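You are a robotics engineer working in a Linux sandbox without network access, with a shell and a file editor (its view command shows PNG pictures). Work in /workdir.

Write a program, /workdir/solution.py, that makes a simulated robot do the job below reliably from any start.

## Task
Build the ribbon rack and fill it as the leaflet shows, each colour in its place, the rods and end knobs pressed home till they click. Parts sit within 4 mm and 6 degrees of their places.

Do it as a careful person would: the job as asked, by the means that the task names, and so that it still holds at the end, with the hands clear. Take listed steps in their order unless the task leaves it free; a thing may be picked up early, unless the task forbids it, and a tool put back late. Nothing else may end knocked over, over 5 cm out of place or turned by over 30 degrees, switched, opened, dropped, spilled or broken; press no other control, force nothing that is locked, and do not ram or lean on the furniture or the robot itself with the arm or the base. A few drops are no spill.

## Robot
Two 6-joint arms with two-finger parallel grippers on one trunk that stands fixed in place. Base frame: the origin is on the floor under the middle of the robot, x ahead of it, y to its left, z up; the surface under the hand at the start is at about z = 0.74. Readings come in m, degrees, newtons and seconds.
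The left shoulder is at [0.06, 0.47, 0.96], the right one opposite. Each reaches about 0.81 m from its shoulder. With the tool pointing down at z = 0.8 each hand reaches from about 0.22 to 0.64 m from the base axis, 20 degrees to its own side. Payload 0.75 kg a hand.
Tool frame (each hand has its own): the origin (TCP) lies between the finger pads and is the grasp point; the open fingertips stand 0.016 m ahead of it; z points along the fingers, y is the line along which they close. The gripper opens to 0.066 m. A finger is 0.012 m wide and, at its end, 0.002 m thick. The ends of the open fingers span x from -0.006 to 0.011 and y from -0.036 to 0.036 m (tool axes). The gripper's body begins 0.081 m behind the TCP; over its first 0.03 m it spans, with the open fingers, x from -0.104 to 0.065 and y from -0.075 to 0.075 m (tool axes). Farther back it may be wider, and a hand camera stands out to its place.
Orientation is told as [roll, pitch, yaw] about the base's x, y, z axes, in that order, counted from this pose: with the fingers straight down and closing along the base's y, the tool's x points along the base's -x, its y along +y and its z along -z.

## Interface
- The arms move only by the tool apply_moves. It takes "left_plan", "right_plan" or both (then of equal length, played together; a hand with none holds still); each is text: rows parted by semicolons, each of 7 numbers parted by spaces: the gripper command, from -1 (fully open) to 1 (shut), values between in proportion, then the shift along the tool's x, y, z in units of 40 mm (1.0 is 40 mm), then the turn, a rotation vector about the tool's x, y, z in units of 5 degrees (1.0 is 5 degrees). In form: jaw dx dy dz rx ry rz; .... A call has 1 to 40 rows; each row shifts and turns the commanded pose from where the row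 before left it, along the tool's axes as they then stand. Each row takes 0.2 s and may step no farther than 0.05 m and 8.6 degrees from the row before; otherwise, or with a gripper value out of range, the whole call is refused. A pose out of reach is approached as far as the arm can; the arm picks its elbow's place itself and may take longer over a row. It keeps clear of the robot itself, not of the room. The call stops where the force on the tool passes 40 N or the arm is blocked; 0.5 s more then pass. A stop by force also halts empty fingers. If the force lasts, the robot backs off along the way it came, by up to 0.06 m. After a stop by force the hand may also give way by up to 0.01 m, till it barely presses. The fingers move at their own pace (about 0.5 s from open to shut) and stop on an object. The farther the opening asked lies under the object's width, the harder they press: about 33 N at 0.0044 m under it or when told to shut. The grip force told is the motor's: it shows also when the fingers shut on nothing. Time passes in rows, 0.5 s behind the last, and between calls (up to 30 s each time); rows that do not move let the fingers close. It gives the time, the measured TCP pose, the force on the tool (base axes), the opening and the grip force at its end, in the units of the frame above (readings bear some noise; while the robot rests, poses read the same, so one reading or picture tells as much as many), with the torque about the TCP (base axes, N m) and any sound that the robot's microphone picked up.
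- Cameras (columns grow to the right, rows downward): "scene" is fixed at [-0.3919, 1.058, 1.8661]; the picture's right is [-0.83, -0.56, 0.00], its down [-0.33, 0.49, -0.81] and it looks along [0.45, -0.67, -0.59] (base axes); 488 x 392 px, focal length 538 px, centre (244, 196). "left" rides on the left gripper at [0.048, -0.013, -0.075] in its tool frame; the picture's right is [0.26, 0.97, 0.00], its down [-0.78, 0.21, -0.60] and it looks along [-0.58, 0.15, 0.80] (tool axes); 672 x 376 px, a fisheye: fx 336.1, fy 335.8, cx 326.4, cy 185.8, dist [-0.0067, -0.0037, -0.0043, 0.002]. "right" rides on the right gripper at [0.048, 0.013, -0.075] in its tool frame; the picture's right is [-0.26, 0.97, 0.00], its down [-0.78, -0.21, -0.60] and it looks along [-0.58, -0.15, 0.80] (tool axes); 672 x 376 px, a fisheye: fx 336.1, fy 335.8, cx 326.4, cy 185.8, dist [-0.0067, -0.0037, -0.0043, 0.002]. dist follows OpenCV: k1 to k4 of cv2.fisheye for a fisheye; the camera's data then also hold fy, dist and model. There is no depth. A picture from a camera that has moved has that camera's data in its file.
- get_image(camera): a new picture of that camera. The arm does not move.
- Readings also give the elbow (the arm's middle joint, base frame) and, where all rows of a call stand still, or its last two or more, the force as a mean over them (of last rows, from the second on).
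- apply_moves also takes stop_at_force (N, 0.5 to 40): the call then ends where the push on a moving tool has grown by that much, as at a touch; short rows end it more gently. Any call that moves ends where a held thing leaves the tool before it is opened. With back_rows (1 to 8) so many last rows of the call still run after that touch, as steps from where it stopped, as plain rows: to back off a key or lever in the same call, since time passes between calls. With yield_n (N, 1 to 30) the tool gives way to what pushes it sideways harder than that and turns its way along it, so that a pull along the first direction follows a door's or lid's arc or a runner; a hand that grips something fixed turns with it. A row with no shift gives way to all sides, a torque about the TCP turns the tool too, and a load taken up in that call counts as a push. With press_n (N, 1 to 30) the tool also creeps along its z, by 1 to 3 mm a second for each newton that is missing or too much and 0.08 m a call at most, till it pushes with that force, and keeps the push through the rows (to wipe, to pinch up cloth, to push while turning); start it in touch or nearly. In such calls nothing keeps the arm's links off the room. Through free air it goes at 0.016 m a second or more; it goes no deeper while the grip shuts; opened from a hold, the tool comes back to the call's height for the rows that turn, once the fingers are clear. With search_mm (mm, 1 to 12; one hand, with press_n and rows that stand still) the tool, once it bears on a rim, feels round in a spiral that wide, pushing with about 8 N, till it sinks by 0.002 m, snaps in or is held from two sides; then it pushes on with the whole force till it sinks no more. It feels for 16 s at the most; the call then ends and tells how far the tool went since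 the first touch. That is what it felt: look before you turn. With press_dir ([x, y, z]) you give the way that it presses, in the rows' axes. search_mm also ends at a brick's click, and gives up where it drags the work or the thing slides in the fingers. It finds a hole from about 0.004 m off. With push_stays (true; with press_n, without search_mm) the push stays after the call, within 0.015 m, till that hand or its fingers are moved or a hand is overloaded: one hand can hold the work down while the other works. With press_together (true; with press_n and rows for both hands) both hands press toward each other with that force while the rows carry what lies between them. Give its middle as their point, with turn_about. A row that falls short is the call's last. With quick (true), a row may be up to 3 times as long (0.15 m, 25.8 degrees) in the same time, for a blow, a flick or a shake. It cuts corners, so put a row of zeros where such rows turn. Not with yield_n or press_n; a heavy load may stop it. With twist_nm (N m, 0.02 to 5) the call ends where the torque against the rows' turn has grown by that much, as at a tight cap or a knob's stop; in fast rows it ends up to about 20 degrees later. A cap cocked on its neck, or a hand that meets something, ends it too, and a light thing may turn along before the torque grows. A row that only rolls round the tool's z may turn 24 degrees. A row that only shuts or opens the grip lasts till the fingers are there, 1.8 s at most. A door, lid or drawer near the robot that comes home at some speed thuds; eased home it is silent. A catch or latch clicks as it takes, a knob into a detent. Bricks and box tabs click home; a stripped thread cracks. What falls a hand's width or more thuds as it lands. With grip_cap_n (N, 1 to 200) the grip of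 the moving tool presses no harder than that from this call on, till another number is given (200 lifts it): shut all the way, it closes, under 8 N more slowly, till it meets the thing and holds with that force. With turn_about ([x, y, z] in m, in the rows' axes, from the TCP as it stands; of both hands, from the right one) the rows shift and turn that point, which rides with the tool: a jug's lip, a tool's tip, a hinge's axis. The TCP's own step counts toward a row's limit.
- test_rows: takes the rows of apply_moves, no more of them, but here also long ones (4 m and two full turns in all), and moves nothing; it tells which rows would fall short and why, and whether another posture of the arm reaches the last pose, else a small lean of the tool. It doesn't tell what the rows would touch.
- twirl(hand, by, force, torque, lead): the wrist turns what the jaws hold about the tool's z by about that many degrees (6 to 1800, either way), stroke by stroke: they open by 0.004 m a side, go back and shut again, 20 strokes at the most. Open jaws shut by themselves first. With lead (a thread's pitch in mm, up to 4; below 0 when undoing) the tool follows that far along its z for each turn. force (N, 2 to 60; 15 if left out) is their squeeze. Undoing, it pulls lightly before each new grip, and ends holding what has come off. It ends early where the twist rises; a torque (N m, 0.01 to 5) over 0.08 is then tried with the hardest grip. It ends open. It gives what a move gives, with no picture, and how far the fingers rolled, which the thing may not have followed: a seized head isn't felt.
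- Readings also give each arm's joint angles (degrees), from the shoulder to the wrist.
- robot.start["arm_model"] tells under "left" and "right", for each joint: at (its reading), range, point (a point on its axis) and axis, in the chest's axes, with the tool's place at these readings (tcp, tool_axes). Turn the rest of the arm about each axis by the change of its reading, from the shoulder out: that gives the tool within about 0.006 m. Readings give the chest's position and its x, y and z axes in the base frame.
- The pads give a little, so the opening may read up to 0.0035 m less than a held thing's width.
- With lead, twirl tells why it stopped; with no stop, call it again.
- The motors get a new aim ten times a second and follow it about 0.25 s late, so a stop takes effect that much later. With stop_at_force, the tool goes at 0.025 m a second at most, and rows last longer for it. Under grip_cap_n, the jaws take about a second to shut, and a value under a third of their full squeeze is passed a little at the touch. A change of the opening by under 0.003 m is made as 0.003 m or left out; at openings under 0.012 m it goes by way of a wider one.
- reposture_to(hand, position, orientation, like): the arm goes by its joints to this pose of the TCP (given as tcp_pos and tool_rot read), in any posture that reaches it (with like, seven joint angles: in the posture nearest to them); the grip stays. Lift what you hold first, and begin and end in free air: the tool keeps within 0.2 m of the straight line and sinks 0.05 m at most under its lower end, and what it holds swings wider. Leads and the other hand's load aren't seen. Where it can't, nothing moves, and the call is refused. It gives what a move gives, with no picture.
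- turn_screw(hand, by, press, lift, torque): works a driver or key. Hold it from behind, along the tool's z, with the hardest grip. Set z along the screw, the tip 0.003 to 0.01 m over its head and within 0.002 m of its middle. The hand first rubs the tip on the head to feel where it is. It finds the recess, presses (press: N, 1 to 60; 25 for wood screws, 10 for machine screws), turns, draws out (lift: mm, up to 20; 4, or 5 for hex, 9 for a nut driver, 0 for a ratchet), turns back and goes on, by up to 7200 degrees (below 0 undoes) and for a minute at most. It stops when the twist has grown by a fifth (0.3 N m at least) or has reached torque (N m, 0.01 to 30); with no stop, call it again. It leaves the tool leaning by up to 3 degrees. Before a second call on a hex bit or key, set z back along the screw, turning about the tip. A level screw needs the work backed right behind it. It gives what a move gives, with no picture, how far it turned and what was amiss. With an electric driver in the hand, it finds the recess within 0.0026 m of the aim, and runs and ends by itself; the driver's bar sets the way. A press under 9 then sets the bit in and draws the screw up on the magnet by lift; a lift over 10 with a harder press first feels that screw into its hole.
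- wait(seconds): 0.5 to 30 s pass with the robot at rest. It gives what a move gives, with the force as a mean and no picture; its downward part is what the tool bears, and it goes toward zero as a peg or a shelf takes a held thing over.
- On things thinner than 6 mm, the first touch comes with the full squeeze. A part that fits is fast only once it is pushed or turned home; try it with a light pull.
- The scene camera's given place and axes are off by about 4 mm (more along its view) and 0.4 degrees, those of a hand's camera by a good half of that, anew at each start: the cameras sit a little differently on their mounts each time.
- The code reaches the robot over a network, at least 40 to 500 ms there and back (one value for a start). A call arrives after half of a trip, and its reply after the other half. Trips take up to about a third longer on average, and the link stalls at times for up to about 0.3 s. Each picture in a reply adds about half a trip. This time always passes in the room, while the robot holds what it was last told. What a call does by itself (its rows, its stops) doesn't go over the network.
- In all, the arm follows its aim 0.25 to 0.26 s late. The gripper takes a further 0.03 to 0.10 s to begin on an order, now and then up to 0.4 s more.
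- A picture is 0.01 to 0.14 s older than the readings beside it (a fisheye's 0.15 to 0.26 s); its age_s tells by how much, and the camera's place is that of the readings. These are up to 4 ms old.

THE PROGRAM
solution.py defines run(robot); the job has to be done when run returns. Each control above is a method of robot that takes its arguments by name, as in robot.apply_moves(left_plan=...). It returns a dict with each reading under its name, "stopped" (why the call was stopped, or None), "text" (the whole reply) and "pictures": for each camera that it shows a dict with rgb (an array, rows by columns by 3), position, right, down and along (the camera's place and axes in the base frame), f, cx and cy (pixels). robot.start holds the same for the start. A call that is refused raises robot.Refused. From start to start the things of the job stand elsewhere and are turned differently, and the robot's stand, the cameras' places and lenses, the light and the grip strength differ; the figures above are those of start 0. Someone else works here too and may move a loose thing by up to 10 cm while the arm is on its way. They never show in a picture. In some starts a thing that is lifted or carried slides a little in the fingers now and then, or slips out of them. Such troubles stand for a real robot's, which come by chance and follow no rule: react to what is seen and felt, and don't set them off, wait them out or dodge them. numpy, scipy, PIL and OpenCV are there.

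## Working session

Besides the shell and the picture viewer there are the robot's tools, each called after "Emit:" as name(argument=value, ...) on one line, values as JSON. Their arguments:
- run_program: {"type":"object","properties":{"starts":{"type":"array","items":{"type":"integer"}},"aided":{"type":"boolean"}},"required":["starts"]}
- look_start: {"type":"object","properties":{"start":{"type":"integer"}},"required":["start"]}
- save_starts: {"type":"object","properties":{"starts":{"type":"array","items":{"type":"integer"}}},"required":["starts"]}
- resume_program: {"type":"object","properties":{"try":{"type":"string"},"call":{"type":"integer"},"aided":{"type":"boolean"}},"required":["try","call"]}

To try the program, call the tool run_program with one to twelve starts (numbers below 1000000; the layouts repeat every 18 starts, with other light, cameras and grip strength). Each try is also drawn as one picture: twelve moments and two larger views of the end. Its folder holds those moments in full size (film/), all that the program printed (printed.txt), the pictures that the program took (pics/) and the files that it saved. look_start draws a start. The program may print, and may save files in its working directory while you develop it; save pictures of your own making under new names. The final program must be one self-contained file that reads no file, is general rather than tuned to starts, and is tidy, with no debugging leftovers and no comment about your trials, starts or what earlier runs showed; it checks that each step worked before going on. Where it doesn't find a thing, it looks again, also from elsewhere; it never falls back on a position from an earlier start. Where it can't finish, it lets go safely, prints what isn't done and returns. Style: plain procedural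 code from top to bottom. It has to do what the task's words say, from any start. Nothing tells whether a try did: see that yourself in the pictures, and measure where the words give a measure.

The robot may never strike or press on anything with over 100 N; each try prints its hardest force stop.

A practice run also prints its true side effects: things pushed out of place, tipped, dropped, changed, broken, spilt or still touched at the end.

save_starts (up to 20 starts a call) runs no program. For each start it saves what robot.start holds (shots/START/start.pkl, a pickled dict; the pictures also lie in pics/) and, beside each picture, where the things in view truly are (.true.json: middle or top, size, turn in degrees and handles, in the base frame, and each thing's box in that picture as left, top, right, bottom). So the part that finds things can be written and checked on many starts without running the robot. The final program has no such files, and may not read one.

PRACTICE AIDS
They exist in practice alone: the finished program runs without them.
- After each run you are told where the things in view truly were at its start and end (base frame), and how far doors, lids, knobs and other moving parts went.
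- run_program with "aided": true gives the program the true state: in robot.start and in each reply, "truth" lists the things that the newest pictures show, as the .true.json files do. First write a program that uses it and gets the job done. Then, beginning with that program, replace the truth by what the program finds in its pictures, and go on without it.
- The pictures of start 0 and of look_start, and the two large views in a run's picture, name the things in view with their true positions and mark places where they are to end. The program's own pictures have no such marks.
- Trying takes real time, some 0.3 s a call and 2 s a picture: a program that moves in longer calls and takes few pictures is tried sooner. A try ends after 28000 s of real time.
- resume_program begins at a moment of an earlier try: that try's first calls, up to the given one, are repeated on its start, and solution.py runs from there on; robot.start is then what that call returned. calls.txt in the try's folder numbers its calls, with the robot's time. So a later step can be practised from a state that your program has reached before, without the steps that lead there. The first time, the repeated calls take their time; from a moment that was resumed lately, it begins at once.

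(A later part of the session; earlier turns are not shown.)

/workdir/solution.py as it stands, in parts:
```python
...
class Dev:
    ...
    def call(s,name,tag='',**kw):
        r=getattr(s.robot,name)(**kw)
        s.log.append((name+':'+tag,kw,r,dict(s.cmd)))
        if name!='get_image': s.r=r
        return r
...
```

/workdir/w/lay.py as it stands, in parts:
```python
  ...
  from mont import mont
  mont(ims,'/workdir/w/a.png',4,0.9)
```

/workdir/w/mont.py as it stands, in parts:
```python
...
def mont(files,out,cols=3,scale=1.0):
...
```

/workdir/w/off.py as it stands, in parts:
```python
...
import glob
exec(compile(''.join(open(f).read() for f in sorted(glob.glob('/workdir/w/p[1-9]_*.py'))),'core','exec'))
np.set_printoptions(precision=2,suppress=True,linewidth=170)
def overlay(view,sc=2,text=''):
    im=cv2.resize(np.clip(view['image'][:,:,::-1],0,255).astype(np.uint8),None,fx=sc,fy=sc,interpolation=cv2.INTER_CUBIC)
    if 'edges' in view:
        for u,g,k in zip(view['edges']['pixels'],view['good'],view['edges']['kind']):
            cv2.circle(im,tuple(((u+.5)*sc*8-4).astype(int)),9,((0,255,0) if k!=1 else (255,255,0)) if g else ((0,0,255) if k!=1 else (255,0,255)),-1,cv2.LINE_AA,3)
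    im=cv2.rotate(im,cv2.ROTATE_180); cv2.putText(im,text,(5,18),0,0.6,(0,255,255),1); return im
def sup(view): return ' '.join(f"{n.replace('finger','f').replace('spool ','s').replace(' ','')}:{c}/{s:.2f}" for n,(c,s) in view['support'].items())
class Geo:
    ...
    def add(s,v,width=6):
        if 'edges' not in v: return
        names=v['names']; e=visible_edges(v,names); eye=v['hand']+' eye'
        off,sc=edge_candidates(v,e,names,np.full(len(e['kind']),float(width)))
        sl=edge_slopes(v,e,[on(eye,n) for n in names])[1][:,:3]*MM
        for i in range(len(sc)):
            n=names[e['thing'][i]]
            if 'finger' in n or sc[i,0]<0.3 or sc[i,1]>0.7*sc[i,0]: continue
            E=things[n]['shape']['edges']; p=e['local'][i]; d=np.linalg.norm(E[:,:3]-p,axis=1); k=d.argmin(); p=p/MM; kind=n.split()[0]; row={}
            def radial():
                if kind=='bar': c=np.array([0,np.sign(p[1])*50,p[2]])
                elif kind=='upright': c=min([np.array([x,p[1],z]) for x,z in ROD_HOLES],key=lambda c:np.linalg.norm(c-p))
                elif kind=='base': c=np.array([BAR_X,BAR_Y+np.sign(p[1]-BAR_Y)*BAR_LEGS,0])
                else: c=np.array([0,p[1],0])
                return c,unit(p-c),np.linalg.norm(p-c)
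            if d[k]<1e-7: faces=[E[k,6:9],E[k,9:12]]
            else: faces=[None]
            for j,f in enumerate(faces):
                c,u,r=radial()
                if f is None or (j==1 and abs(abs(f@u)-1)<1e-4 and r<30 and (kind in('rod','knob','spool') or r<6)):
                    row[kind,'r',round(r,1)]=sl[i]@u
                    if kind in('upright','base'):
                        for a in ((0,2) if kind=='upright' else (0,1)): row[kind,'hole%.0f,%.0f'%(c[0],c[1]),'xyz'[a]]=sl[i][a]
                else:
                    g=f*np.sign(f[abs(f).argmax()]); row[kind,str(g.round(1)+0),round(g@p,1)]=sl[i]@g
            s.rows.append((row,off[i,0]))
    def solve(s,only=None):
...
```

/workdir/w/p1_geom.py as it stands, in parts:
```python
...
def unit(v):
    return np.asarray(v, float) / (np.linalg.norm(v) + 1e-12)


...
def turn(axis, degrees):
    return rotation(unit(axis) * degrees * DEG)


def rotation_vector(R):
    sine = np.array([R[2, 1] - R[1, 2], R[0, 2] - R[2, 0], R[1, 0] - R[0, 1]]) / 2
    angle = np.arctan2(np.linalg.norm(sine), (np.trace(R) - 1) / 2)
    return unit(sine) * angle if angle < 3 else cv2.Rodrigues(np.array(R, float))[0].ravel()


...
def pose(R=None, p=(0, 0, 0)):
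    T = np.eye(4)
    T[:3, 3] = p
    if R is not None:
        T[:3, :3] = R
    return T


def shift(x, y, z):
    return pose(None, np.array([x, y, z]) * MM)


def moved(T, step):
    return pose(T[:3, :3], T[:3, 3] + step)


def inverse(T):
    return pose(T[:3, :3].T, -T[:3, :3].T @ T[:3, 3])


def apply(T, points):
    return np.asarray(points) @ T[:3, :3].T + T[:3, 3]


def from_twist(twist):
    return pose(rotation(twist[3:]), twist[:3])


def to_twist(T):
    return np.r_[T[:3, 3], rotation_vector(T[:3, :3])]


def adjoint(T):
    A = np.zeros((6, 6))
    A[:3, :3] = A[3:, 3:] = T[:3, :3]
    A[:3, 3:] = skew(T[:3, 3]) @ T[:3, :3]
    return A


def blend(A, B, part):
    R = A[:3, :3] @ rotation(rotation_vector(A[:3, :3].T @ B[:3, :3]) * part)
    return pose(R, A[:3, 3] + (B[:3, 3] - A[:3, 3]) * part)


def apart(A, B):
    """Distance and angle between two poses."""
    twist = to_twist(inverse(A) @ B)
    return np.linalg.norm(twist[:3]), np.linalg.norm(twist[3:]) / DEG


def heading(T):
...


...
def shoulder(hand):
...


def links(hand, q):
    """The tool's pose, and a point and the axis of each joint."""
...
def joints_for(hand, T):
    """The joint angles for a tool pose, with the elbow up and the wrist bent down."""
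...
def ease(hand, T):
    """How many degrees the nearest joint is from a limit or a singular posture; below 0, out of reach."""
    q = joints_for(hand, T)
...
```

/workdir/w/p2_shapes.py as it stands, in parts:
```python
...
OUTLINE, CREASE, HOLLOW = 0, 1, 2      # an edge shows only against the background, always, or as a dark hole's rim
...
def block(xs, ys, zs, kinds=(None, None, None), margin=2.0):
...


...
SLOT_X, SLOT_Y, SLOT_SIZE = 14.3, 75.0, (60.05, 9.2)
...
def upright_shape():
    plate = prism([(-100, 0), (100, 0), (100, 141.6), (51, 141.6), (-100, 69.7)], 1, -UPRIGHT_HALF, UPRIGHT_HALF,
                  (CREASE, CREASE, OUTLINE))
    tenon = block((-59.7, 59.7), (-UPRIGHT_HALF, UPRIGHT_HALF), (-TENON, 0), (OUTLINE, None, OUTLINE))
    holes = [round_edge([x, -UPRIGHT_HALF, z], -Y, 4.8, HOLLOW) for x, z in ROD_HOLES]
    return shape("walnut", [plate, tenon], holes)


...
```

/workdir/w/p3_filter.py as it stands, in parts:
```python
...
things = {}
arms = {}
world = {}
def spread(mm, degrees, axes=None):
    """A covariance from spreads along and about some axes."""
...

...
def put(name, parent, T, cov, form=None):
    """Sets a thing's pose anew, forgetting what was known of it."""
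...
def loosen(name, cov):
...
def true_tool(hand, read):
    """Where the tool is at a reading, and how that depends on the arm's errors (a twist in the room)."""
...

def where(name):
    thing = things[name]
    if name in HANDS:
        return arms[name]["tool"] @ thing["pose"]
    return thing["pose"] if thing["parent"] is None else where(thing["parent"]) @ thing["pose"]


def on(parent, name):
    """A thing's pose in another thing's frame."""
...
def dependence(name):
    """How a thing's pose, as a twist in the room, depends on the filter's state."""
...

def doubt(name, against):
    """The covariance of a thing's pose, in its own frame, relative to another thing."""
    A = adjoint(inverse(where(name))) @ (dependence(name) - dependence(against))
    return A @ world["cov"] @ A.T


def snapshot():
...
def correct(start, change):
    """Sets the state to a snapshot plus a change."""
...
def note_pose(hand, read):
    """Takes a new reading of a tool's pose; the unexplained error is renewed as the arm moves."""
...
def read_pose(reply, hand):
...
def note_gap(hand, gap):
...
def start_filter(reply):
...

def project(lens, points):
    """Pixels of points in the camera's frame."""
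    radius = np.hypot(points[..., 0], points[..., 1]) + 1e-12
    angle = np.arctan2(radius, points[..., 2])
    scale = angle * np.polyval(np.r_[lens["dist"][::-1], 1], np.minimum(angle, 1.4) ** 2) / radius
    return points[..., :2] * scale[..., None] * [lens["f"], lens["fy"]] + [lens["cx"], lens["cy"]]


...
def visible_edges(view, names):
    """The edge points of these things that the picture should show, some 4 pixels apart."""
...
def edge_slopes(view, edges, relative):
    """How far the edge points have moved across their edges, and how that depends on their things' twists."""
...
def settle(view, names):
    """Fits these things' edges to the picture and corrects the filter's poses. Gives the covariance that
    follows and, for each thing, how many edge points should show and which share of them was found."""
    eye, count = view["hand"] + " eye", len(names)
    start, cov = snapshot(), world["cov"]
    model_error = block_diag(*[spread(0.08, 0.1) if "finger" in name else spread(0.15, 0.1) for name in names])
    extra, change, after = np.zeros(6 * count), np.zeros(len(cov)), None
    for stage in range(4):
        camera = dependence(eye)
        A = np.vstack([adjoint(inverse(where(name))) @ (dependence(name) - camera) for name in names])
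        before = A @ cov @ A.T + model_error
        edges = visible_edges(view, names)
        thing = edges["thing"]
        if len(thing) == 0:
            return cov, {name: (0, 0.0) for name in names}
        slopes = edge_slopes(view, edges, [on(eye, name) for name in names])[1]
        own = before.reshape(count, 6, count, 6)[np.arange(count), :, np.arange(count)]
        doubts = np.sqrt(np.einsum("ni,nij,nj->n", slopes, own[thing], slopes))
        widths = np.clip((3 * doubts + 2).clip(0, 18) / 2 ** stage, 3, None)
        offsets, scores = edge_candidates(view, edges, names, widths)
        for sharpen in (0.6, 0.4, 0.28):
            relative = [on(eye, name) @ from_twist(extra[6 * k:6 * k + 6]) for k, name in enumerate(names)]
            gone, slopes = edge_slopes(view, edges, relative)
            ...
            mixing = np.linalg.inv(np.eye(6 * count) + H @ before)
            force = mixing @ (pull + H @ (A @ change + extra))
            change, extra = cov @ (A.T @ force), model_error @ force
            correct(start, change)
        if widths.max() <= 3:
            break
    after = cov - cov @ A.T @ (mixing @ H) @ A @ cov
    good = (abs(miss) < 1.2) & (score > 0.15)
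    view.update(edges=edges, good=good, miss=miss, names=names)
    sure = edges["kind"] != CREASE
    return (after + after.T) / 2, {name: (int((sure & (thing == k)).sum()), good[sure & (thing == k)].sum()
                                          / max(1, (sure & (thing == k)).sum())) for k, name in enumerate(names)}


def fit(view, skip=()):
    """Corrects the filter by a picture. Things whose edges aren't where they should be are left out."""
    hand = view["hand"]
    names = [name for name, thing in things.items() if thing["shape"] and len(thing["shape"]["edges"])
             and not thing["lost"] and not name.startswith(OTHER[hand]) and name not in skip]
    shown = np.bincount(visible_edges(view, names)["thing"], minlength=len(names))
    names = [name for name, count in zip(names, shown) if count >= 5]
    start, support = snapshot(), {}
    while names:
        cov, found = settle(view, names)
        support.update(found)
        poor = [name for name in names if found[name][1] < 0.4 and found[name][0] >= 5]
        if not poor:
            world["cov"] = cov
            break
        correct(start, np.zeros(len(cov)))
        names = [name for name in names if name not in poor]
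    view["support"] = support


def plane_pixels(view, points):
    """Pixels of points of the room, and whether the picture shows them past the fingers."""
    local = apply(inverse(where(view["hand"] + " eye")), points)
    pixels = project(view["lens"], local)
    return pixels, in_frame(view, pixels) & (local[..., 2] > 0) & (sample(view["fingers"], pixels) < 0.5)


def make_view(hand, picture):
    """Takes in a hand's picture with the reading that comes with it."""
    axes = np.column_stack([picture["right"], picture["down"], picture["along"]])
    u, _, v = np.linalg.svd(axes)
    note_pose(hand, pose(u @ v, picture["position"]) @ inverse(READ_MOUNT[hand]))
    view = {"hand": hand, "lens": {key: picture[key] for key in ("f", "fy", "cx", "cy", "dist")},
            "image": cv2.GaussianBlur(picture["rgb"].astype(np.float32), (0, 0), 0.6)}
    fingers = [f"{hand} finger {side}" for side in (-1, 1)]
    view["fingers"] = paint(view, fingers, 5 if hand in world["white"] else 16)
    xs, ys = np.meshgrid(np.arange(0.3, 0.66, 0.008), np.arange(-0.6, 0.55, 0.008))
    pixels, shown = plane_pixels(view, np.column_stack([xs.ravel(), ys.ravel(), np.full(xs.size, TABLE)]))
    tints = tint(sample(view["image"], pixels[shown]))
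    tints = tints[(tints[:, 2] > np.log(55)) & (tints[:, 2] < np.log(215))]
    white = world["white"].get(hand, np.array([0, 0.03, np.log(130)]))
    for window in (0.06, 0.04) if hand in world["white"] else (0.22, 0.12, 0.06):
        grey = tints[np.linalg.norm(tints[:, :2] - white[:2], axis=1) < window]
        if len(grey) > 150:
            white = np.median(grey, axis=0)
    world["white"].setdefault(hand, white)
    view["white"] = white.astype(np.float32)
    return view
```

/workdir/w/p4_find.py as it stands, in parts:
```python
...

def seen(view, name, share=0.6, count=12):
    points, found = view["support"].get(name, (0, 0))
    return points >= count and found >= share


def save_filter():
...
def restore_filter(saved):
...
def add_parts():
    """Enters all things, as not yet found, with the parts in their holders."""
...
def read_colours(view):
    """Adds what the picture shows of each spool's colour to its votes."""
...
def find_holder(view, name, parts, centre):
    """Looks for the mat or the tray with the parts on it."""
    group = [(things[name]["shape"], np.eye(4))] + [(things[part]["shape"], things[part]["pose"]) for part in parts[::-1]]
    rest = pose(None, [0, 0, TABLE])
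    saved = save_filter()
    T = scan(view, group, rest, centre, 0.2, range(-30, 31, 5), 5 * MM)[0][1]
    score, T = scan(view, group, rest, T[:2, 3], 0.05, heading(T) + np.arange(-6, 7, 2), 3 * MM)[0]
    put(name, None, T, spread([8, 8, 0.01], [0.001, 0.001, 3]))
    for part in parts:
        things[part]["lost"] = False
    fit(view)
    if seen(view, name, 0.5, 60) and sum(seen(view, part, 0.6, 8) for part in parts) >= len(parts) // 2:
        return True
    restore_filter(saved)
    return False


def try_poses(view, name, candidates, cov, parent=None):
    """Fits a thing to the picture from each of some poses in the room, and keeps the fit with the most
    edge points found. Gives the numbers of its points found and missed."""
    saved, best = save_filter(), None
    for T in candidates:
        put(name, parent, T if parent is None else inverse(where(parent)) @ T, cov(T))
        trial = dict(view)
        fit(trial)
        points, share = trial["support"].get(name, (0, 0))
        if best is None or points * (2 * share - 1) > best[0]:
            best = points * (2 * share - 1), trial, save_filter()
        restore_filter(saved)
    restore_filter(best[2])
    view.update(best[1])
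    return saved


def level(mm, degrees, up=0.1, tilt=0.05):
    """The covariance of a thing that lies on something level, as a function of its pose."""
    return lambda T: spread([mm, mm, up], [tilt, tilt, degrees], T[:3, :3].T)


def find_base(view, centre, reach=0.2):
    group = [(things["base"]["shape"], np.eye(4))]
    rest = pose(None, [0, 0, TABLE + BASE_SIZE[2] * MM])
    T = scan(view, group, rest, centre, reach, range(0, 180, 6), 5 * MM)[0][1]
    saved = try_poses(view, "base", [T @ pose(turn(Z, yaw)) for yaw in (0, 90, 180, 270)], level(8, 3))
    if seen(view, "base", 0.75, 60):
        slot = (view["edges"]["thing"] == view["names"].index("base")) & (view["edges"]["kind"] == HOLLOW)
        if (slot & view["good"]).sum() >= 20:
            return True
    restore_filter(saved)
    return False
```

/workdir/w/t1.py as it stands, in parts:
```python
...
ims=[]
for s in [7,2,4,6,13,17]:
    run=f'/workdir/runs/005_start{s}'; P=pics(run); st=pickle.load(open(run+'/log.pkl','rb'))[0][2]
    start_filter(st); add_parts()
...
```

```bash
cd /workdir/w
python3 - <<'EOF'
s=open('p3_filter.py').read()
s=s.replace('''def doubt(name, against):
    """The covariance of a thing's pose, in its own frame, relative to another thing."""
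    A = adjoint(inverse(where(name))) @ (dependence(name) - dependence(against))
    return A @ world["cov"] @ A.T
''','''def relation(name, against):
    """How a thing's pose relative to another thing, as a twist in its own frame, depends on the state."""
    return adjoint(inverse(where(name))) @ (dependence(name) - dependence(against))


def doubt(name, against):
    A = relation(name, against)
    return A @ world["cov"] @ A.T


def hand_over(name, parent):
    """Lets a thing ride on another parent from now on."""
    thing, A, cov = things[name], relation(name, parent), world["cov"]
    rows = A @ cov
    rows[:, thing["at"]] = rows @ A.T
    cov[thing["at"], :], cov[:, thing["at"]] = rows, rows.T
    thing.update(pose=on(parent, name), parent=parent)


def measure(name, against, T, cov):
    """Corrects the filter by a thing's pose on another thing, known to within cov."""
    A = relation(name, against)
    gain = world["cov"] @ A.T @ np.linalg.inv(A @ world["cov"] @ A.T + cov)
    correct(snapshot(), gain @ to_twist(inverse(on(against, name)) @ T))
    world["cov"] = world["cov"] - gain @ (A @ world["cov"])
''')
s=s.replace('''def where(name):
    thing = things[name]
    if name in HANDS:
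        return arms[name]["tool"] @ thing["pose"]
    return thing["pose"] if thing["parent"] is None else where(thing["parent"]) @ thing["pose"]
''','''def where(name):
    if name is None:
        return np.eye(4)
    return (arms[name]["tool"] if name in HANDS else where(things[name]["parent"])) @ things[name]["pose"]
''')
s=s.replace('''        camera = dependence(eye)
        A = np.vstack([adjoint(inverse(where(name))) @ (dependence(name) - camera) for name in names])
''','''        A = np.vstack([relation(name, eye) for name in names])
''')
s=s.replace('''    view.update(edges=edges, good=good, miss=miss, names=names)
    sure = edges["kind"] != CREASE
    return (after + after.T) / 2, {name: (int((sure & (thing == k)).sum()), good[sure & (thing == k)].sum()
                                          / max(1, (sure & (thing == k)).sum())) for k, name in enumerate(names)}
''','''    return (after + after.T) / 2, {name: np.column_stack([edges["pixels"], edges["kind"], good])[thing == k]
                                   for k, name in enumerate(names)}


def support(marks, kinds=(OUTLINE, HOLLOW)):
    """How many edge points of these kinds should show, and which share of them was found."""
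    found = marks[np.isin(marks[:, 2], kinds), 3]
    return len(found), found.sum() / max(1, len(found))
''')
s=s.replace('''            return cov, {name: (0, 0.0) for name in names}''','''            return cov, {name: NO_MARKS for name in names}''')
s=s.replace('''follows and, for each thing, how many edge points should show and which share of them was found."""''','''follows and each thing's marks: for each edge point its pixel, its kind and whether it was found."""''')
s=s.replace('''def project(lens, points):''','''NO_MARKS = np.zeros((0, 4))


def project(lens, points):''').replace('2.0)}\n\n\nNO_MARKS','2.0)}\nNO_MARKS')
a=s.index('def fit(view'); b=s.index('def plane_pixels')
s=s[:a]+'''def pixel_doubts(view, names):
    """For each thing of which the picture should show enough: by how many pixels its edges may be off."""
    eye, edges = view["hand"] + " eye", visible_edges(view, names)
    slopes = edge_slopes(view, edges, [on(eye, name) for name in names])[1]
    own = [slopes[edges["thing"] == k] for k in range(len(names))]
    return {name: np.sqrt(((rows @ doubt(name, eye)) * rows).sum(1).mean())
            for name, rows in zip(names, own) if len(rows) >= 6}


def fit(view, sought=()):
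    """Corrects the filter by a picture, beginning with the things whose places in it are best known.
    Things whose edges aren't where they should be are left out."""
    hand, view["marks"] = view["hand"], {}
    left = [name for name, thing in things.items() if thing["shape"] and len(thing["shape"]["edges"])
            and not thing["lost"] and not name.startswith(OTHER[hand])]
    for first in (True, False):
        doubts = pixel_doubts(view, left) if left else {}
        least = min([value for name, value in doubts.items() if things[name]["parent"] != hand], default=0)
        limit = np.clip(2 * least, 5, 12) if first and not sought else 5
        names = [name for name, value in doubts.items() if value < limit or name in sought]
        left = [name for name in doubts if name not in names]
        start = snapshot()
        while names:
            cov, marks = settle(view, names)
            view["marks"].update(marks)
            poor = [name for name in names if support(marks[name])[1] < (0.5 if doubts[name] < 3 else 0.65)]
            if not poor:
                world["cov"] = cov
                break
            correct(start, np.zeros(len(cov)))
            names = [name for name in names if name not in poor]


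'''+s[b:]
s=s.replace('''    view = {"hand": hand, "lens"''','''    view = {"hand": hand, "marks": {}, "lens"''')
open('p3_filter.py','w').write(s)

s=open('p4_find.py').read()
s=s.replace('''def seen(view, name, share=0.6, count=12):
    points, found = view["support"].get(name, (0, 0))
''','''def seen(view, name, share=0.6, count=12, kinds=(OUTLINE, HOLLOW)):
    points, found = support(view["marks"].get(name, NO_MARKS), kinds)
''')
s=s.replace('''    fit(view)
    if seen(view, name, 0.5, 60)''','''    fit(view, [name] + parts)
    if seen(view, name, 0.7, 50)''')
a=s.index('def try_poses'); b=s.index('def level')
s=s[:a]+'''def try_poses(view, name, candidates, cov):
    """Fits a thing to the picture from each of some poses in the room, and keeps the fit with the most
    edge points found. A thing that is about where it was known to be corrects the arm's errors too."""
    eye, saved, best = view["hand"] + " eye", save_filter(), None
    for T in candidates:
        off = to_twist(inverse(where(name)) @ T)
        if things[name]["lost"] or off @ np.linalg.solve(doubt(name, eye) + cov(T) + spread(3, 2), off) > 16:
            put(name, None, T, cov(T))
        else:
            measure(name, eye, inverse(where(eye)) @ T, cov(T) + spread(3, 2))
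        fit(view, [name])
        points, share = support(view["marks"].get(name, NO_MARKS))
        if best is None or points * (2 * share - 1) > best[0]:
            best = points * (2 * share - 1), view["marks"], save_filter()
        restore_filter(saved)
    restore_filter(best[2])
    view["marks"] = best[1]
    return saved


'''+s[b:]
a=s.index('    if seen(view, "base", 0.75, 60):')
s=s[:a]+'''    if seen(view, "base", 0.75, 60) and seen(view, "base", 0.6, 30, [HOLLOW]):
        return True
    restore_filter(saved)
    return False
'''
open('p4_find.py','w').write(s)
s=open('off.py').read()
a=s.index("    if 'edges' in view:"); b=s.index("    im=cv2.rotate")
s=s[:a]+'''    for m in view['marks'].values():
        for u0,u1,k,g in m:
            cv2.circle(im,(int((u0+.5)*sc*8-4),int((u1+.5)*sc*8-4)),9,((0,255,0) if k!=1 else (255,255,0)) if g else ((0,0,255) if k!=1 else (255,0,255)),-1,cv2.LINE_AA,3)
'''+s[b:]
s=s.replace('''for n,(c,s) in view['support'].items())''','''for n,m in view['marks'].items() for c,s in [support(m)])''')
s=s.replace('''        if 'edges' not in v: return
        names=v['names'];''','''        names=[n for n in v['marks'] if seen(v,n)]
        if not names: return
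       ''')
open('off.py','w').write(s)
EOF
cat > p5_move.py <<'EOF'


# ---------------------------------------------------------------- moving
# A joint rests short of its command by its slack. For each joint a small filter follows the slack's middle
# and half width, and the commands lead the wanted path by that much.

SLACK = np.array([0.17, 1.0, 0.5, 0.45, 0.3, 0.22])
OPEN = 66 * MM


class Trouble(Exception):
    """A step has not worked."""


def start_arms(robot):
    start_filter(robot.start)
    world.update(robot=robot, reply=robot.start)
    for arm in arms.values():
        arm.update(aim=arm["read"], opening=OPEN, ways=np.zeros(6), slack=np.column_stack([np.zeros(6), SLACK]),
                   slack_cov=np.array([np.diag([0.7 * half, 0.3 * half]) ** 2 for half in SLACK]))


def reading_for(hand, T):
    """What the readings say when the tool is truly at T."""
    distance, angle = apart(where(hand), T)
    T = T @ from_twist(-to_twist(things[hand]["pose"]) * np.exp(-(distance + angle * 0.003) / 0.06))
    read = T
    for _ in range(3):
        read = read @ inverse(true_tool(hand, read)[0]) @ T
    return read


def line(A, B, step=30, twist=5):
    """Poses on the straight way from A to B, one for each row; step in mm, twist in degrees."""
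    distance, angle = apart(A, B)
    count = int(max(distance / (step * MM), angle / twist)) + 1
    return [blend(A, B, (k + 1) / count) for k in range(count)]


def sweep(hand, A, B):
    """Poses on the way from A to B by the joints."""
    a, b = joints_for(hand, A), joints_for(hand, B)
    poses = [links(hand, a + (b - a) * part)[0] for part in np.linspace(0, 1, 7)]
    distance, angle = np.sum([apart(P, Q) for P, Q in zip(poses, poses[1:])], axis=0)
    count = int(max(distance / 0.04, angle / 7.5)) + 1
    return [links(hand, a + (b - a) * (k + 1) / count)[0] for k in range(count - 1)] + [B]


def rows_for(hand, path, opening):
    """The rows that take the tool along a path of true poses."""
    arm, rows = arms[hand], []
    reached, arm["ways"] = joints_for(hand, arm["read"]), np.zeros(6)
    for T in path:
        read = reading_for(hand, T)
        q = joints_for(hand, read)
        moves = abs(q - reached) > 0.03
        arm["ways"], reached = np.where(moves, np.sign(q - reached), arm["ways"]), np.where(moves, q, reached)
        lead = arm["slack"][:, 0] + arm["ways"] * arm["slack"][:, 1]
        for aim in line(arm["aim"], links(hand, q + lead)[0], 49, 8.4):
            rows.append(np.r_[1 - 2 * opening / OPEN, to_twist(inverse(arm["aim"]) @ aim) / np.repeat([0.04, 5 * DEG], 3)])
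            arm["aim"] = aim
    return rows


def learn_slack(hand, before):
    arm = arms[hand]
    q = joints_for(hand, arm["read"])
    lag, travel = joints_for(hand, arm["aim"]) - q, min(np.linalg.norm(q - before) / 30, 1)
    for j, way in enumerate(arm["ways"]):
        cov = arm["slack_cov"][j] + np.diag([0.04 + 0.3 * travel, 0.02 + 0.15 * travel]) ** 2 * SLACK[j] ** 2
        way = way or (np.sign(q[j] - before[j]) if abs(q[j] - before[j]) > 0.15 else 0)
        if way:
            row = np.array([1, way])
            gain = cov @ row / (row @ cov @ row + 0.04 ** 2)
            arm["slack"][j] += gain * (lag[j] - row @ arm["slack"][j])
            arm["slack"][j, 1] = np.clip(arm["slack"][j, 1], 0.3 * SLACK[j], 2 * SLACK[j])
            cov = cov - np.outer(gain, row @ cov)
        arm["slack_cov"][j] = cov


def take_reply(reply):
    world["reply"] = reply
    for hand in HANDS:
        note_pose(hand, read_pose(reply, hand))
        note_gap(hand, reply[hand + "_finger_gap"])


def drive(paths, openings=None, rest=2, free=True, **options):
    """Takes the hands along their paths of true poses. free: they are not meant to touch anything."""
    plans, before = {}, {hand: joints_for(hand, arms[hand]["read"]) for hand in paths}
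    for hand, path in paths.items():
        arms[hand]["opening"] = (openings or {}).get(hand, arms[hand]["opening"])
        plans[hand] = rows_for(hand, path, arms[hand]["opening"])
    count = max(len(rows) for rows in plans.values()) + rest
    for hand, rows in plans.items():
        rows += [np.r_[1 - 2 * arms[hand]["opening"] / OPEN, np.zeros(6)]] * (count - len(rows))
    for first in range(0, count, 40):
        texts = {hand + "_plan": "; ".join(" ".join(f"{value:.6f}" for value in row) for row in rows[first:first + 40])
                 for hand, rows in plans.items()}
        take_reply(world["robot"].apply_moves(**texts, **options))
        if world["reply"]["stopped"]:
            for hand in paths:
                arms[hand]["aim"] = arms[hand]["read"]
                arms[hand]["slack_cov"][:, 0, 0] += SLACK ** 2
            raise Trouble(f"a move was stopped: {world['reply']['stopped']}")
    for hand in paths:
        if free and paths[hand]:
            learn_slack(hand, before[hand])


def move(hand, T, step=30, **options):
    drive({hand: line(where(hand), T, step, min(5, step / 2))}, **options)


def grip(hand, opening, rest=3):
    drive({hand: []}, {hand: opening}, rest)


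def look(hand, sought=()):
    view = make_view(hand, world["robot"].get_image(camera=hand)["pictures"][hand])
    fit(view, sought)
    return view


def tool_pose(p, yaw=0, pitch=0):
    """A pose with the fingers down, then swung forward by pitch and turned by yaw."""
    return pose(turn(Z, yaw) @ turn(Y, -pitch) @ DOWN, p)
EOF
cat > harness.py <<'EOF'


# ---------------------------------------------------------------- dev harness
import pickle, time, traceback, base64, zlib
np.set_printoptions(precision=2, suppress=True, linewidth=200)
LOG, TXT = [], open('log.txt', 'w')
def log(*a): print(*a, file=TXT, flush=True)
def tw(T): return to_twist(T) * np.r_[[1e3] * 3, [1 / DEG] * 3]
def wtw(A, B):
    "B relative to A, in room axes"
    return np.r_[(B[:3, 3] - A[:3, 3]) * 1e3, rotation_vector(B[:3, :3] @ A[:3, :3].T) / DEG]
def sup(view): return ' '.join(f"{n.replace('finger','f').replace('spool ','s').replace(' ','').replace('left','').replace('right','')}:{c}/{s:.2f}" for n,m in view['marks'].items() for c,s in [support(m)] if 'finger' not in n or s<0.85)
def dump():
    return pickle.dumps(({n: {k: v for k, v in t.items() if k != 'shape'} | {'colour': t['shape'] and t['shape']['colour']} for n, t in things.items()}, arms, {k: v for k, v in world.items() if k not in ('robot', 'reply')}))
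def undump(b):
    T, A, W = pickle.loads(b)
    for n, t in T.items():
        c = t.pop('colour'); things[n].update(t)
        if c: things[n]['shape']['colour'] = c
    for h in A: arms[h].update(A[h])
    world.update(W)
class Rec:
    def __init__(s, robot): s.robot = robot; s.start = robot.start; s.Refused = robot.Refused; s.n = CALL0; s.p = 0
    def __getattr__(s, name):
        def f(**kw):
            r = getattr(s.robot, name)(**kw); s.n += 1
            if name == 'get_image':
                p = dict(r['pictures'][kw['camera']]); cv2.imwrite(f'v{s.n:04d}.png', p.pop('rgb')[:, :, ::-1])
                LOG.append(dict(n=s.n, name=name, hand=kw['camera'], picture=p, truth=r.get('truth')))
            else:
                LOG.append(dict(n=s.n, name=name, kw=kw, reply={k: v for k, v in r.items() if k != 'pictures'}, aim={h: arms[h]['aim'] for h in HANDS}, ways={h: arms[h]['ways'] for h in HANDS}))
                snd = [l for l in r['text'].split('\n') if 'sound' in l.lower() or 'hear' in l.lower()]
                if snd or r['stopped']: log('  #%d' % s.n, 'STOP' if r['stopped'] else '', r['stopped'] or '', *snd)
            return r
        return f
CALL0 = 0
_make_view, _fit, _drive = make_view, fit, drive
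def make_view(hand, picture):
    v = _make_view(hand, picture); v['log'] = LOG[-1]; v['log']['state'] = zlib.compress(dump(), 1) if KEEP else None; return v
KEEP = True
def fit(view, sought=()):
    _fit(view, sought); view['log']['marks'] = view['marks']; log('  #%d' % view['log']['n'], view['hand'][0], 'see', sup(view))
def drive(paths, *a, **k):
    _drive(paths, *a, **k); r = world['reply']
    for h, p in paths.items():
        log('  #%d' % world['robot'].n, h[0], 't%.0f' % r['clock'], 'n%d' % len(p), 'at', (where(h)[:3, 3] * 1e3).round(0), 'err', wtw(p[-1], where(h)).round(1) if p else '', 'F', r[h + '_wrist_force'], 'gap %.1f' % (r[h + '_finger_gap'] * 1e3), 'g', r[h + '_grip_force'])
def mark(tag):
    n = world['robot'].n; log('==', tag, 'call', n); open(f'state{n}.pkl', 'wb').write(dump())
def run(robot):
    t = time.time(); robot = Rec(robot)
    try:
        start_arms(robot); add_parts()
        if STATE: undump(zlib.decompress(base64.b64decode(STATE))); take_reply(robot.start)
        main()
    except Exception:
        log(traceback.format_exc()); print(traceback.format_exc()[-600:])
    finally:
        mark('end'); pickle.dump(LOG, open('log.pkl', 'wb')); print('calls', robot.n, 'real %.0f' % (time.time() - t))
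EOF
cat > build.py <<'EOF'
"""build.py EXP [RUN CALL]: dev build of solution.py"""
import sys,glob,base64,zlib
s=''.join(open(f).read() for f in sorted(glob.glob('/workdir/w/p[1-9]_*.py')))+open('/workdir/w/harness.py').read()
st='None'
if len(sys.argv)>2:
    run=glob.glob(f'/workdir/runs/{sys.argv[2]}*')[0]
    st=repr(base64.b64encode(zlib.compress(open(f'{run}/state{sys.argv[3]}.pkl','rb').read())))+f'\nCALL0 = {sys.argv[3]}'
s+=f'STATE = {st}\n'+open(f'/workdir/w/{sys.argv[1]}.py').read()
compile(s,'s','exec'); open('/workdir/solution.py','w').write(s)
EOF
cat > sh.py <<'EOF'
"""sh.py RUN cols scale call.. : overlays of a run's pictures -> a.png"""
import sys,glob,pickle,cv2,numpy as np
from mont import mont
run=glob.glob(f'/workdir/runs/{sys.argv[1]}*')[0]; L={e['n']:e for e in pickle.load(open(run+'/log.pkl','rb'))}
sc=float(sys.argv[3]); ims=[]
for a in sys.argv[4:]:
    n=int(a.rstrip('p')); e=L[n]; im=cv2.resize(cv2.imread(f'{run}/v{n:04d}.png'),None,fx=sc,fy=sc,interpolation=cv2.INTER_CUBIC)
    if not a.endswith('p'):
      for m in e.get('marks',{}).values():
        for u0,u1,k,g in m: cv2.circle(im,(int((u0+.5)*sc*8-4),int((u1+.5)*sc*8-4)),8,((0,255,0) if k!=1 else (255,255,0)) if g else ((0,0,255) if k!=1 else (255,0,255)),-1,cv2.LINE_AA,3)
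    if e['hand']!='scene': im=cv2.rotate(im,cv2.ROTATE_180)
    cv2.putText(im,f"{n} {e['hand']}",(5,18),0,0.6,(0,255,255),1); ims.append(im)
mont(ims,'/workdir/w/a.png',int(sys.argv[2]),1)
EOF
python3 t1.py | cut -c1-150 | head -12; python3 - <<'EOF'
exec(open('/workdir/w/off.py').read())
for z in (0.76,0.82,0.88,0.95,1.05):
  print(z,[(p,round(max([r for r in np.arange(.3,.85,.005) if ease('left',tool_pose([.06+r,.47,z],0,p))>0],default=0),3)) for p in (0,5,10,20,30,45,60)])
EOF
```

```text
7 0 True 0.31s [-0.03  0.05  4.92] [442.84 312.24 740.  ] -3.6 mat:82/0.99 upright:97/0.79 rod1:33/0.97 rod2:27/0.85 rod3:24/0.96 knob1:14/0.86 knob3:
7 1 None 0.09s [-0.03  0.06  5.  ] [443.21 312.86 740.  ] -3.4 mat:92/0.97 upright:105/0.81 rod1:36/0.94 rod2:32/0.94 rod3:30/0.97 knob1:16/0.75 knob2
7 2 True 0.28s [-0.05  0.06  5.02] [ 442.32 -426.06  740.  ] -5.1 tray:166/1.00 s1:19/1.00 s2:20/1.00 s3:18/1.00 s4:19/1.00 s5:18/0.83 s6:18/1.00 s7:1
7 3 None 0.12s [-0.05  0.06  4.96] [ 441.43 -424.43  740.  ] -3.8 tray:170/1.00 s1:22/1.00 s2:22/1.00 s3:21/1.00 s4:26/0.81 s5:20/0.65 s6:20/1.00 s7:2
['black', 'yellow', 'purple', 'purple', 'pink', 'red', 'teal', 'blue', 'green', 'pink', 'orange', 'teal']
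2 0 True 0.28s [-0.06  0.04  4.82] [475.4  361.41 740.  ] -3.5 mat:97/0.92 upright:110/0.79 rod1:47/0.91 rod2:40/0.97 rod3:36/0.94 knob1:14/0.86 knob2
2 1 None 0.09s [-0.06  0.03  4.78] [474.93 363.12 740.  ] -2.3 mat:101/0.97 upright:114/0.81 rod1:48/0.94 rod2:40/0.95 rod3:36/0.94 knob1:14/0.93 knob
2 2 True 0.36s [-0.    0.01  4.72] [ 455.84 -349.31  740.  ] 5.9 tray:134/0.99 s1:17/0.94 s2:18/0.83 s3:20/1.00 s4:18/0.83 s6:18/0.78 s7:18/1.00 s8:18
2 3 None 0.11s [-0.    0.01  4.78] [ 452.79 -347.04  740.  ] 6.6 tray:141/1.00 s1:22/0.95 s2:21/0.90 s3:20/1.00 s4:21/1.00 s5:10/0.80 s6:20/0.90 s7:22
['black', 'yellow', 'purple', 'purple', 'pink', 'red', 'teal', 'blue', 'green', 'pink', 'orange', 'teal']
4 0 True 0.28s [-0.01 -0.01  4.99] [505.91 382.95 740.  ] 4.0 mat:67/0.99 upright:108/0.80 rod1:44/0.98 rod2:39/0.90 rod3:35/0.86 knob1:16/0.94 knob2:
4 1 None 0.09s [-0.01 -0.    5.07] [508.1  381.21 740.  ] 2.8 mat:120/0.95 upright:112/0.82 rod1:47/0.98 rod2:40/0.97 rod3:36/0.92 knob1:15/0.93 knob2
0.76 [(0, np.float64(0.59)), (5, np.float64(0.61)), (10, np.float64(0.625)), (20, np.float64(0.66)), (30, np.float64(0.685)), (45, np.float64(0.715)), (60, 0)]
0.82 [(0, np.float64(0.595)), (5, np.float64(0.615)), (10, np.float64(0.63)), (20, np.float64(0.665)), (30, np.float64(0.695)), (45, np.float64(0.735)), (60, 0)]
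0.88 [(0, np.float64(0.585)), (5, np.float64(0.605)), (10, np.float64(0.62)), (20, np.float64(0.655)), (30, np.float64(0.69)), (45, np.float64(0.735)), (60, np.float64(0.77))]
0.95 [(0, np.float64(0.57)), (5, np.float64(0.585)), (10, np.float64(0.605)), (20, np.float64(0.64)), (30, np.float64(0.675)), (45, np.float64(0.725)), (60, np.float64(0.765))]
1.05 [(0, np.float64(0.525)), (5, np.float64(0.54)), (10, np.float64(0.56)), (20, np.float64(0.6)), (30, np.float64(0.64)), (45, np.float64(0.695)), (60, np.float64(0.74))]
```

```bash
cd /workdir/w; python3 - <<'EOF'
s=open('p2_shapes.py').read()
s=s.replace('''    tenon = block(''','''    plate["edges"] = [rows[(rows[:, 2] > 0) | (abs(rows[:, 0]) > 61 * MM)] for rows in plate["edges"]]
    tenon = block(''')
open('p2_shapes.py','w').write(s)
EOF
cat > p6_plan.py <<'EOF'


# ---------------------------------------------------------------- planning

def gaze(target, distance, azimuth, slant):
    """The tool's pose at which its camera has a target in the clear part of its picture."""
    R = tool_pose(target, azimuth, slant - 27)
    return R @ pose(None, -turn(Y, -27) @ Z * distance) @ shift(-48, 0, 75)


def bearing(hand, point):
    """The direction in which a point lies from a hand's shoulder."""
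    way = point - shoulder(hand)
    return np.arctan2(way[1], way[0]) / DEG


def travel(goals, height=1.0, openings=None):
    """Takes hands up to a free height, across and down to their goals."""
    paths = {}
    for hand, T in goals.items():
        here = where(hand)
        over = [raised(hand, P, height) for P in (here, T)]
        paths[hand] = line(here, over[0], 40) + sweep(hand, *over) + line(over[1], T, 40)
    drive(paths, openings)


def raised(hand, T, height):
    """A pose lifted to a height, and drawn toward the shoulder where the arm needs that."""
    T = moved(T, Z * max(0, height - T[2, 3]))
    inward = unit((shoulder(hand) - T[:3, 3]) * [1, 1, 0])
    return next((P for P in (moved(T, inward * k * 0.01) for k in range(20)) if ease(hand, P) > 2), T)


def survey():
    spots = {"left": np.array([0.45, 0.26, TABLE]), "right": np.array([0.45, -0.38, TABLE])}
    holders = {"left": ("mat", ["upright"] + RODS + KNOBS), "right": ("tray", SPOOLS)}
    for azimuth, slant in ((0, 27), (-25, 35), (25, 35)):
        travel({hand: gaze(spots[hand], 0.42, azimuth, slant) for hand in HANDS})
        for hand, (name, parts) in holders.items():
            view = make_view(hand, world["robot"].get_image(camera=hand)["pictures"][hand])
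            if not things[name]["lost"] or not find_holder(view, name, parts, spots[hand][:2] + [0, 0.09 * (name == "mat")]):
                fit(view)
            if not things[name]["lost"]:
                spots[hand] = apply(where(name), [0, -0.1 * (name == "mat"), 0])
                if name == "tray":
                    read_colours(view)
    middle = (spots["left"] + spots["right"]) / 2
    for hand in HANDS:
        travel({hand: gaze(middle, 0.38, bearing(hand, middle), 35)})
        view = make_view(hand, world["robot"].get_image(camera=hand)["pictures"][hand])
        log("base", find_base(view, middle[:2]), tw(where("base")))
EOF
cat > x1.py <<'EOF'
def servo(hand, goal, n=4, tol=0.5, step=10, see=True):
    for i in range(n):
        move(hand, goal(), step)
        if see: look(hand)
        e = wtw(goal(), where(hand)); log('   servo', i, e.round(1), 'slack', arms[hand]['slack'].T.ravel())
        if np.linalg.norm(e[:3]) < tol: break
def main():
    survey(); mark('survey')
    travel({'left': tool_pose([0.3, 0.3, 1.05], -30, 10)})
    h = 'right'
    def at(z, dx=0, dy=0): return where('base') @ shift(SLOT_X + dx, SLOT_Y + dy, z) @ tool_pose([0, 0, 0], 90, 5)
    log('ease', ease(h, at(0)), joints_for(h, at(0)))
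    travel({h: at(90)}); look(h)
    servo(h, lambda: at(50), 4, 0.2)
    servo(h, lambda: at(30), 4, 0.2)
    servo(h, lambda: at(30, 2, 0), 3, 0.2)
    servo(h, lambda: at(30, 2, -2), 3, 0.2)
    servo(h, lambda: at(31, 0, -2), 3, 0.2)
    servo(h, lambda: at(22), 4, 0.3)
    mark('over')
    move(h, at(1), 5); look(h)
    mark('in')
    B, G = where('base'), on('base', h)
    for a in (-10, -20, -35, -50):
        hand_over('base', h)
        drive({h: [B @ pose(turn(Z, b)) @ G for b in np.linspace(heading(inverse(B) @ where('base')), a, 6)[1:]]}, free=False)
        hand_over('base', None); loosen('base', spread([4, 4, 0], [0, 0, 3]))
        log('lag', joints_for(h, arms[h]['aim']) - joints_for(h, arms[h]['read']), world['reply'][h + '_wrist_torque'])
        look(h, ['base']); log('base', tw(inverse(B) @ where('base')))
    move(h, moved(where(h), Z * 0.1)); look(h)
EOF
python3 build.py x1
```

```text
(no output)
```

Emit:
run_program(starts=[7])

```text
start 7: the program ran to its end; ended at 78 s after 70 calls; force stops 0; side effects: none; picture: runs/006_start7/film.png
truly, at the start (base frame, m): rack base middle [0.439, -0.089, 0.754], turned -92.0 degrees; rack upright middle [0.447, 0.315, 0.828], turned -3.0 degrees; ribbon spool middle [0.437, -0.386, 0.774], turned -1.0 degrees; ribbon spool middle [0.534, -0.444, 0.774], turned -1.0 degrees; ribbon spool middle [0.339, -0.384, 0.774], turned -1.0 degrees; ribbon spool middle [0.536, -0.332, 0.774], turned -1.0 degrees; ribbon spool middle [0.435, -0.498, 0.774], turned -1.0 degrees; ribbon spool middle [0.338, -0.44, 0.774], turned -1.0 degrees; ribbon spool middle [0.535, -0.388, 0.774], turned -1.0 degrees; ribbon spool middle [0.337, -0.496, 0.774], turned -1.0 degrees; ribbon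 spool middle [0.438, -0.33, 0.774], turned -1.0 degrees; ribbon spool middle [0.533, -0.5, 0.774], turned -1.0 degrees; ribbon spool middle [0.34, -0.328, 0.774], turned -1.0 degrees; ribbon spool middle [0.436, -0.442, 0.774], turned -1.0 degrees; guide bar middle [0.329, 0.202, 0.768], turned -93.0 degrees; long rod middle [0.56, 0.195, 0.762], turned -3.0 degrees
truly, at the end (base frame, m): rack base middle [0.439, -0.088, 0.754], turned -134.0 degrees; rack upright middle [0.447, 0.315, 0.828], turned -3.0 degrees; ribbon spool middle [0.437, -0.386, 0.774], turned -1.0 degrees; ribbon spool middle [0.534, -0.444, 0.774], turned -1.0 degrees; ribbon spool middle [0.536, -0.332, 0.774], turned -1.0 degrees; ribbon spool middle [0.435, -0.498, 0.774], turned -1.0 degrees; ribbon spool middle [0.338, -0.44, 0.774], turned -1.0 degrees; ribbon spool middle [0.535, -0.388, 0.774], turned -1.0 degrees; ribbon spool middle [0.337, -0.496, 0.774], turned -1.0 degrees; ribbon spool middle [0.438, -0.33, 0.774], turned -1.0 degrees; ribbon spool middle [0.533, -0.5, 0.774], turned -1.0 degrees; ribbon spool middle [0.436, -0.442, 0.774], turned -1.0 degrees; guide bar middle [0.329, 0.202, 0.768], turned -93.0 degrees; long rod middle [0.56, 0.195, 0.762], turned -3.0 degrees; end knob middle [0.398, 0.243, 0.759], turned -3.0 degrees; medium rod middle [0.509, 0.207, 0.762], turned -3.0 degrees
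calls 70 real 66
```

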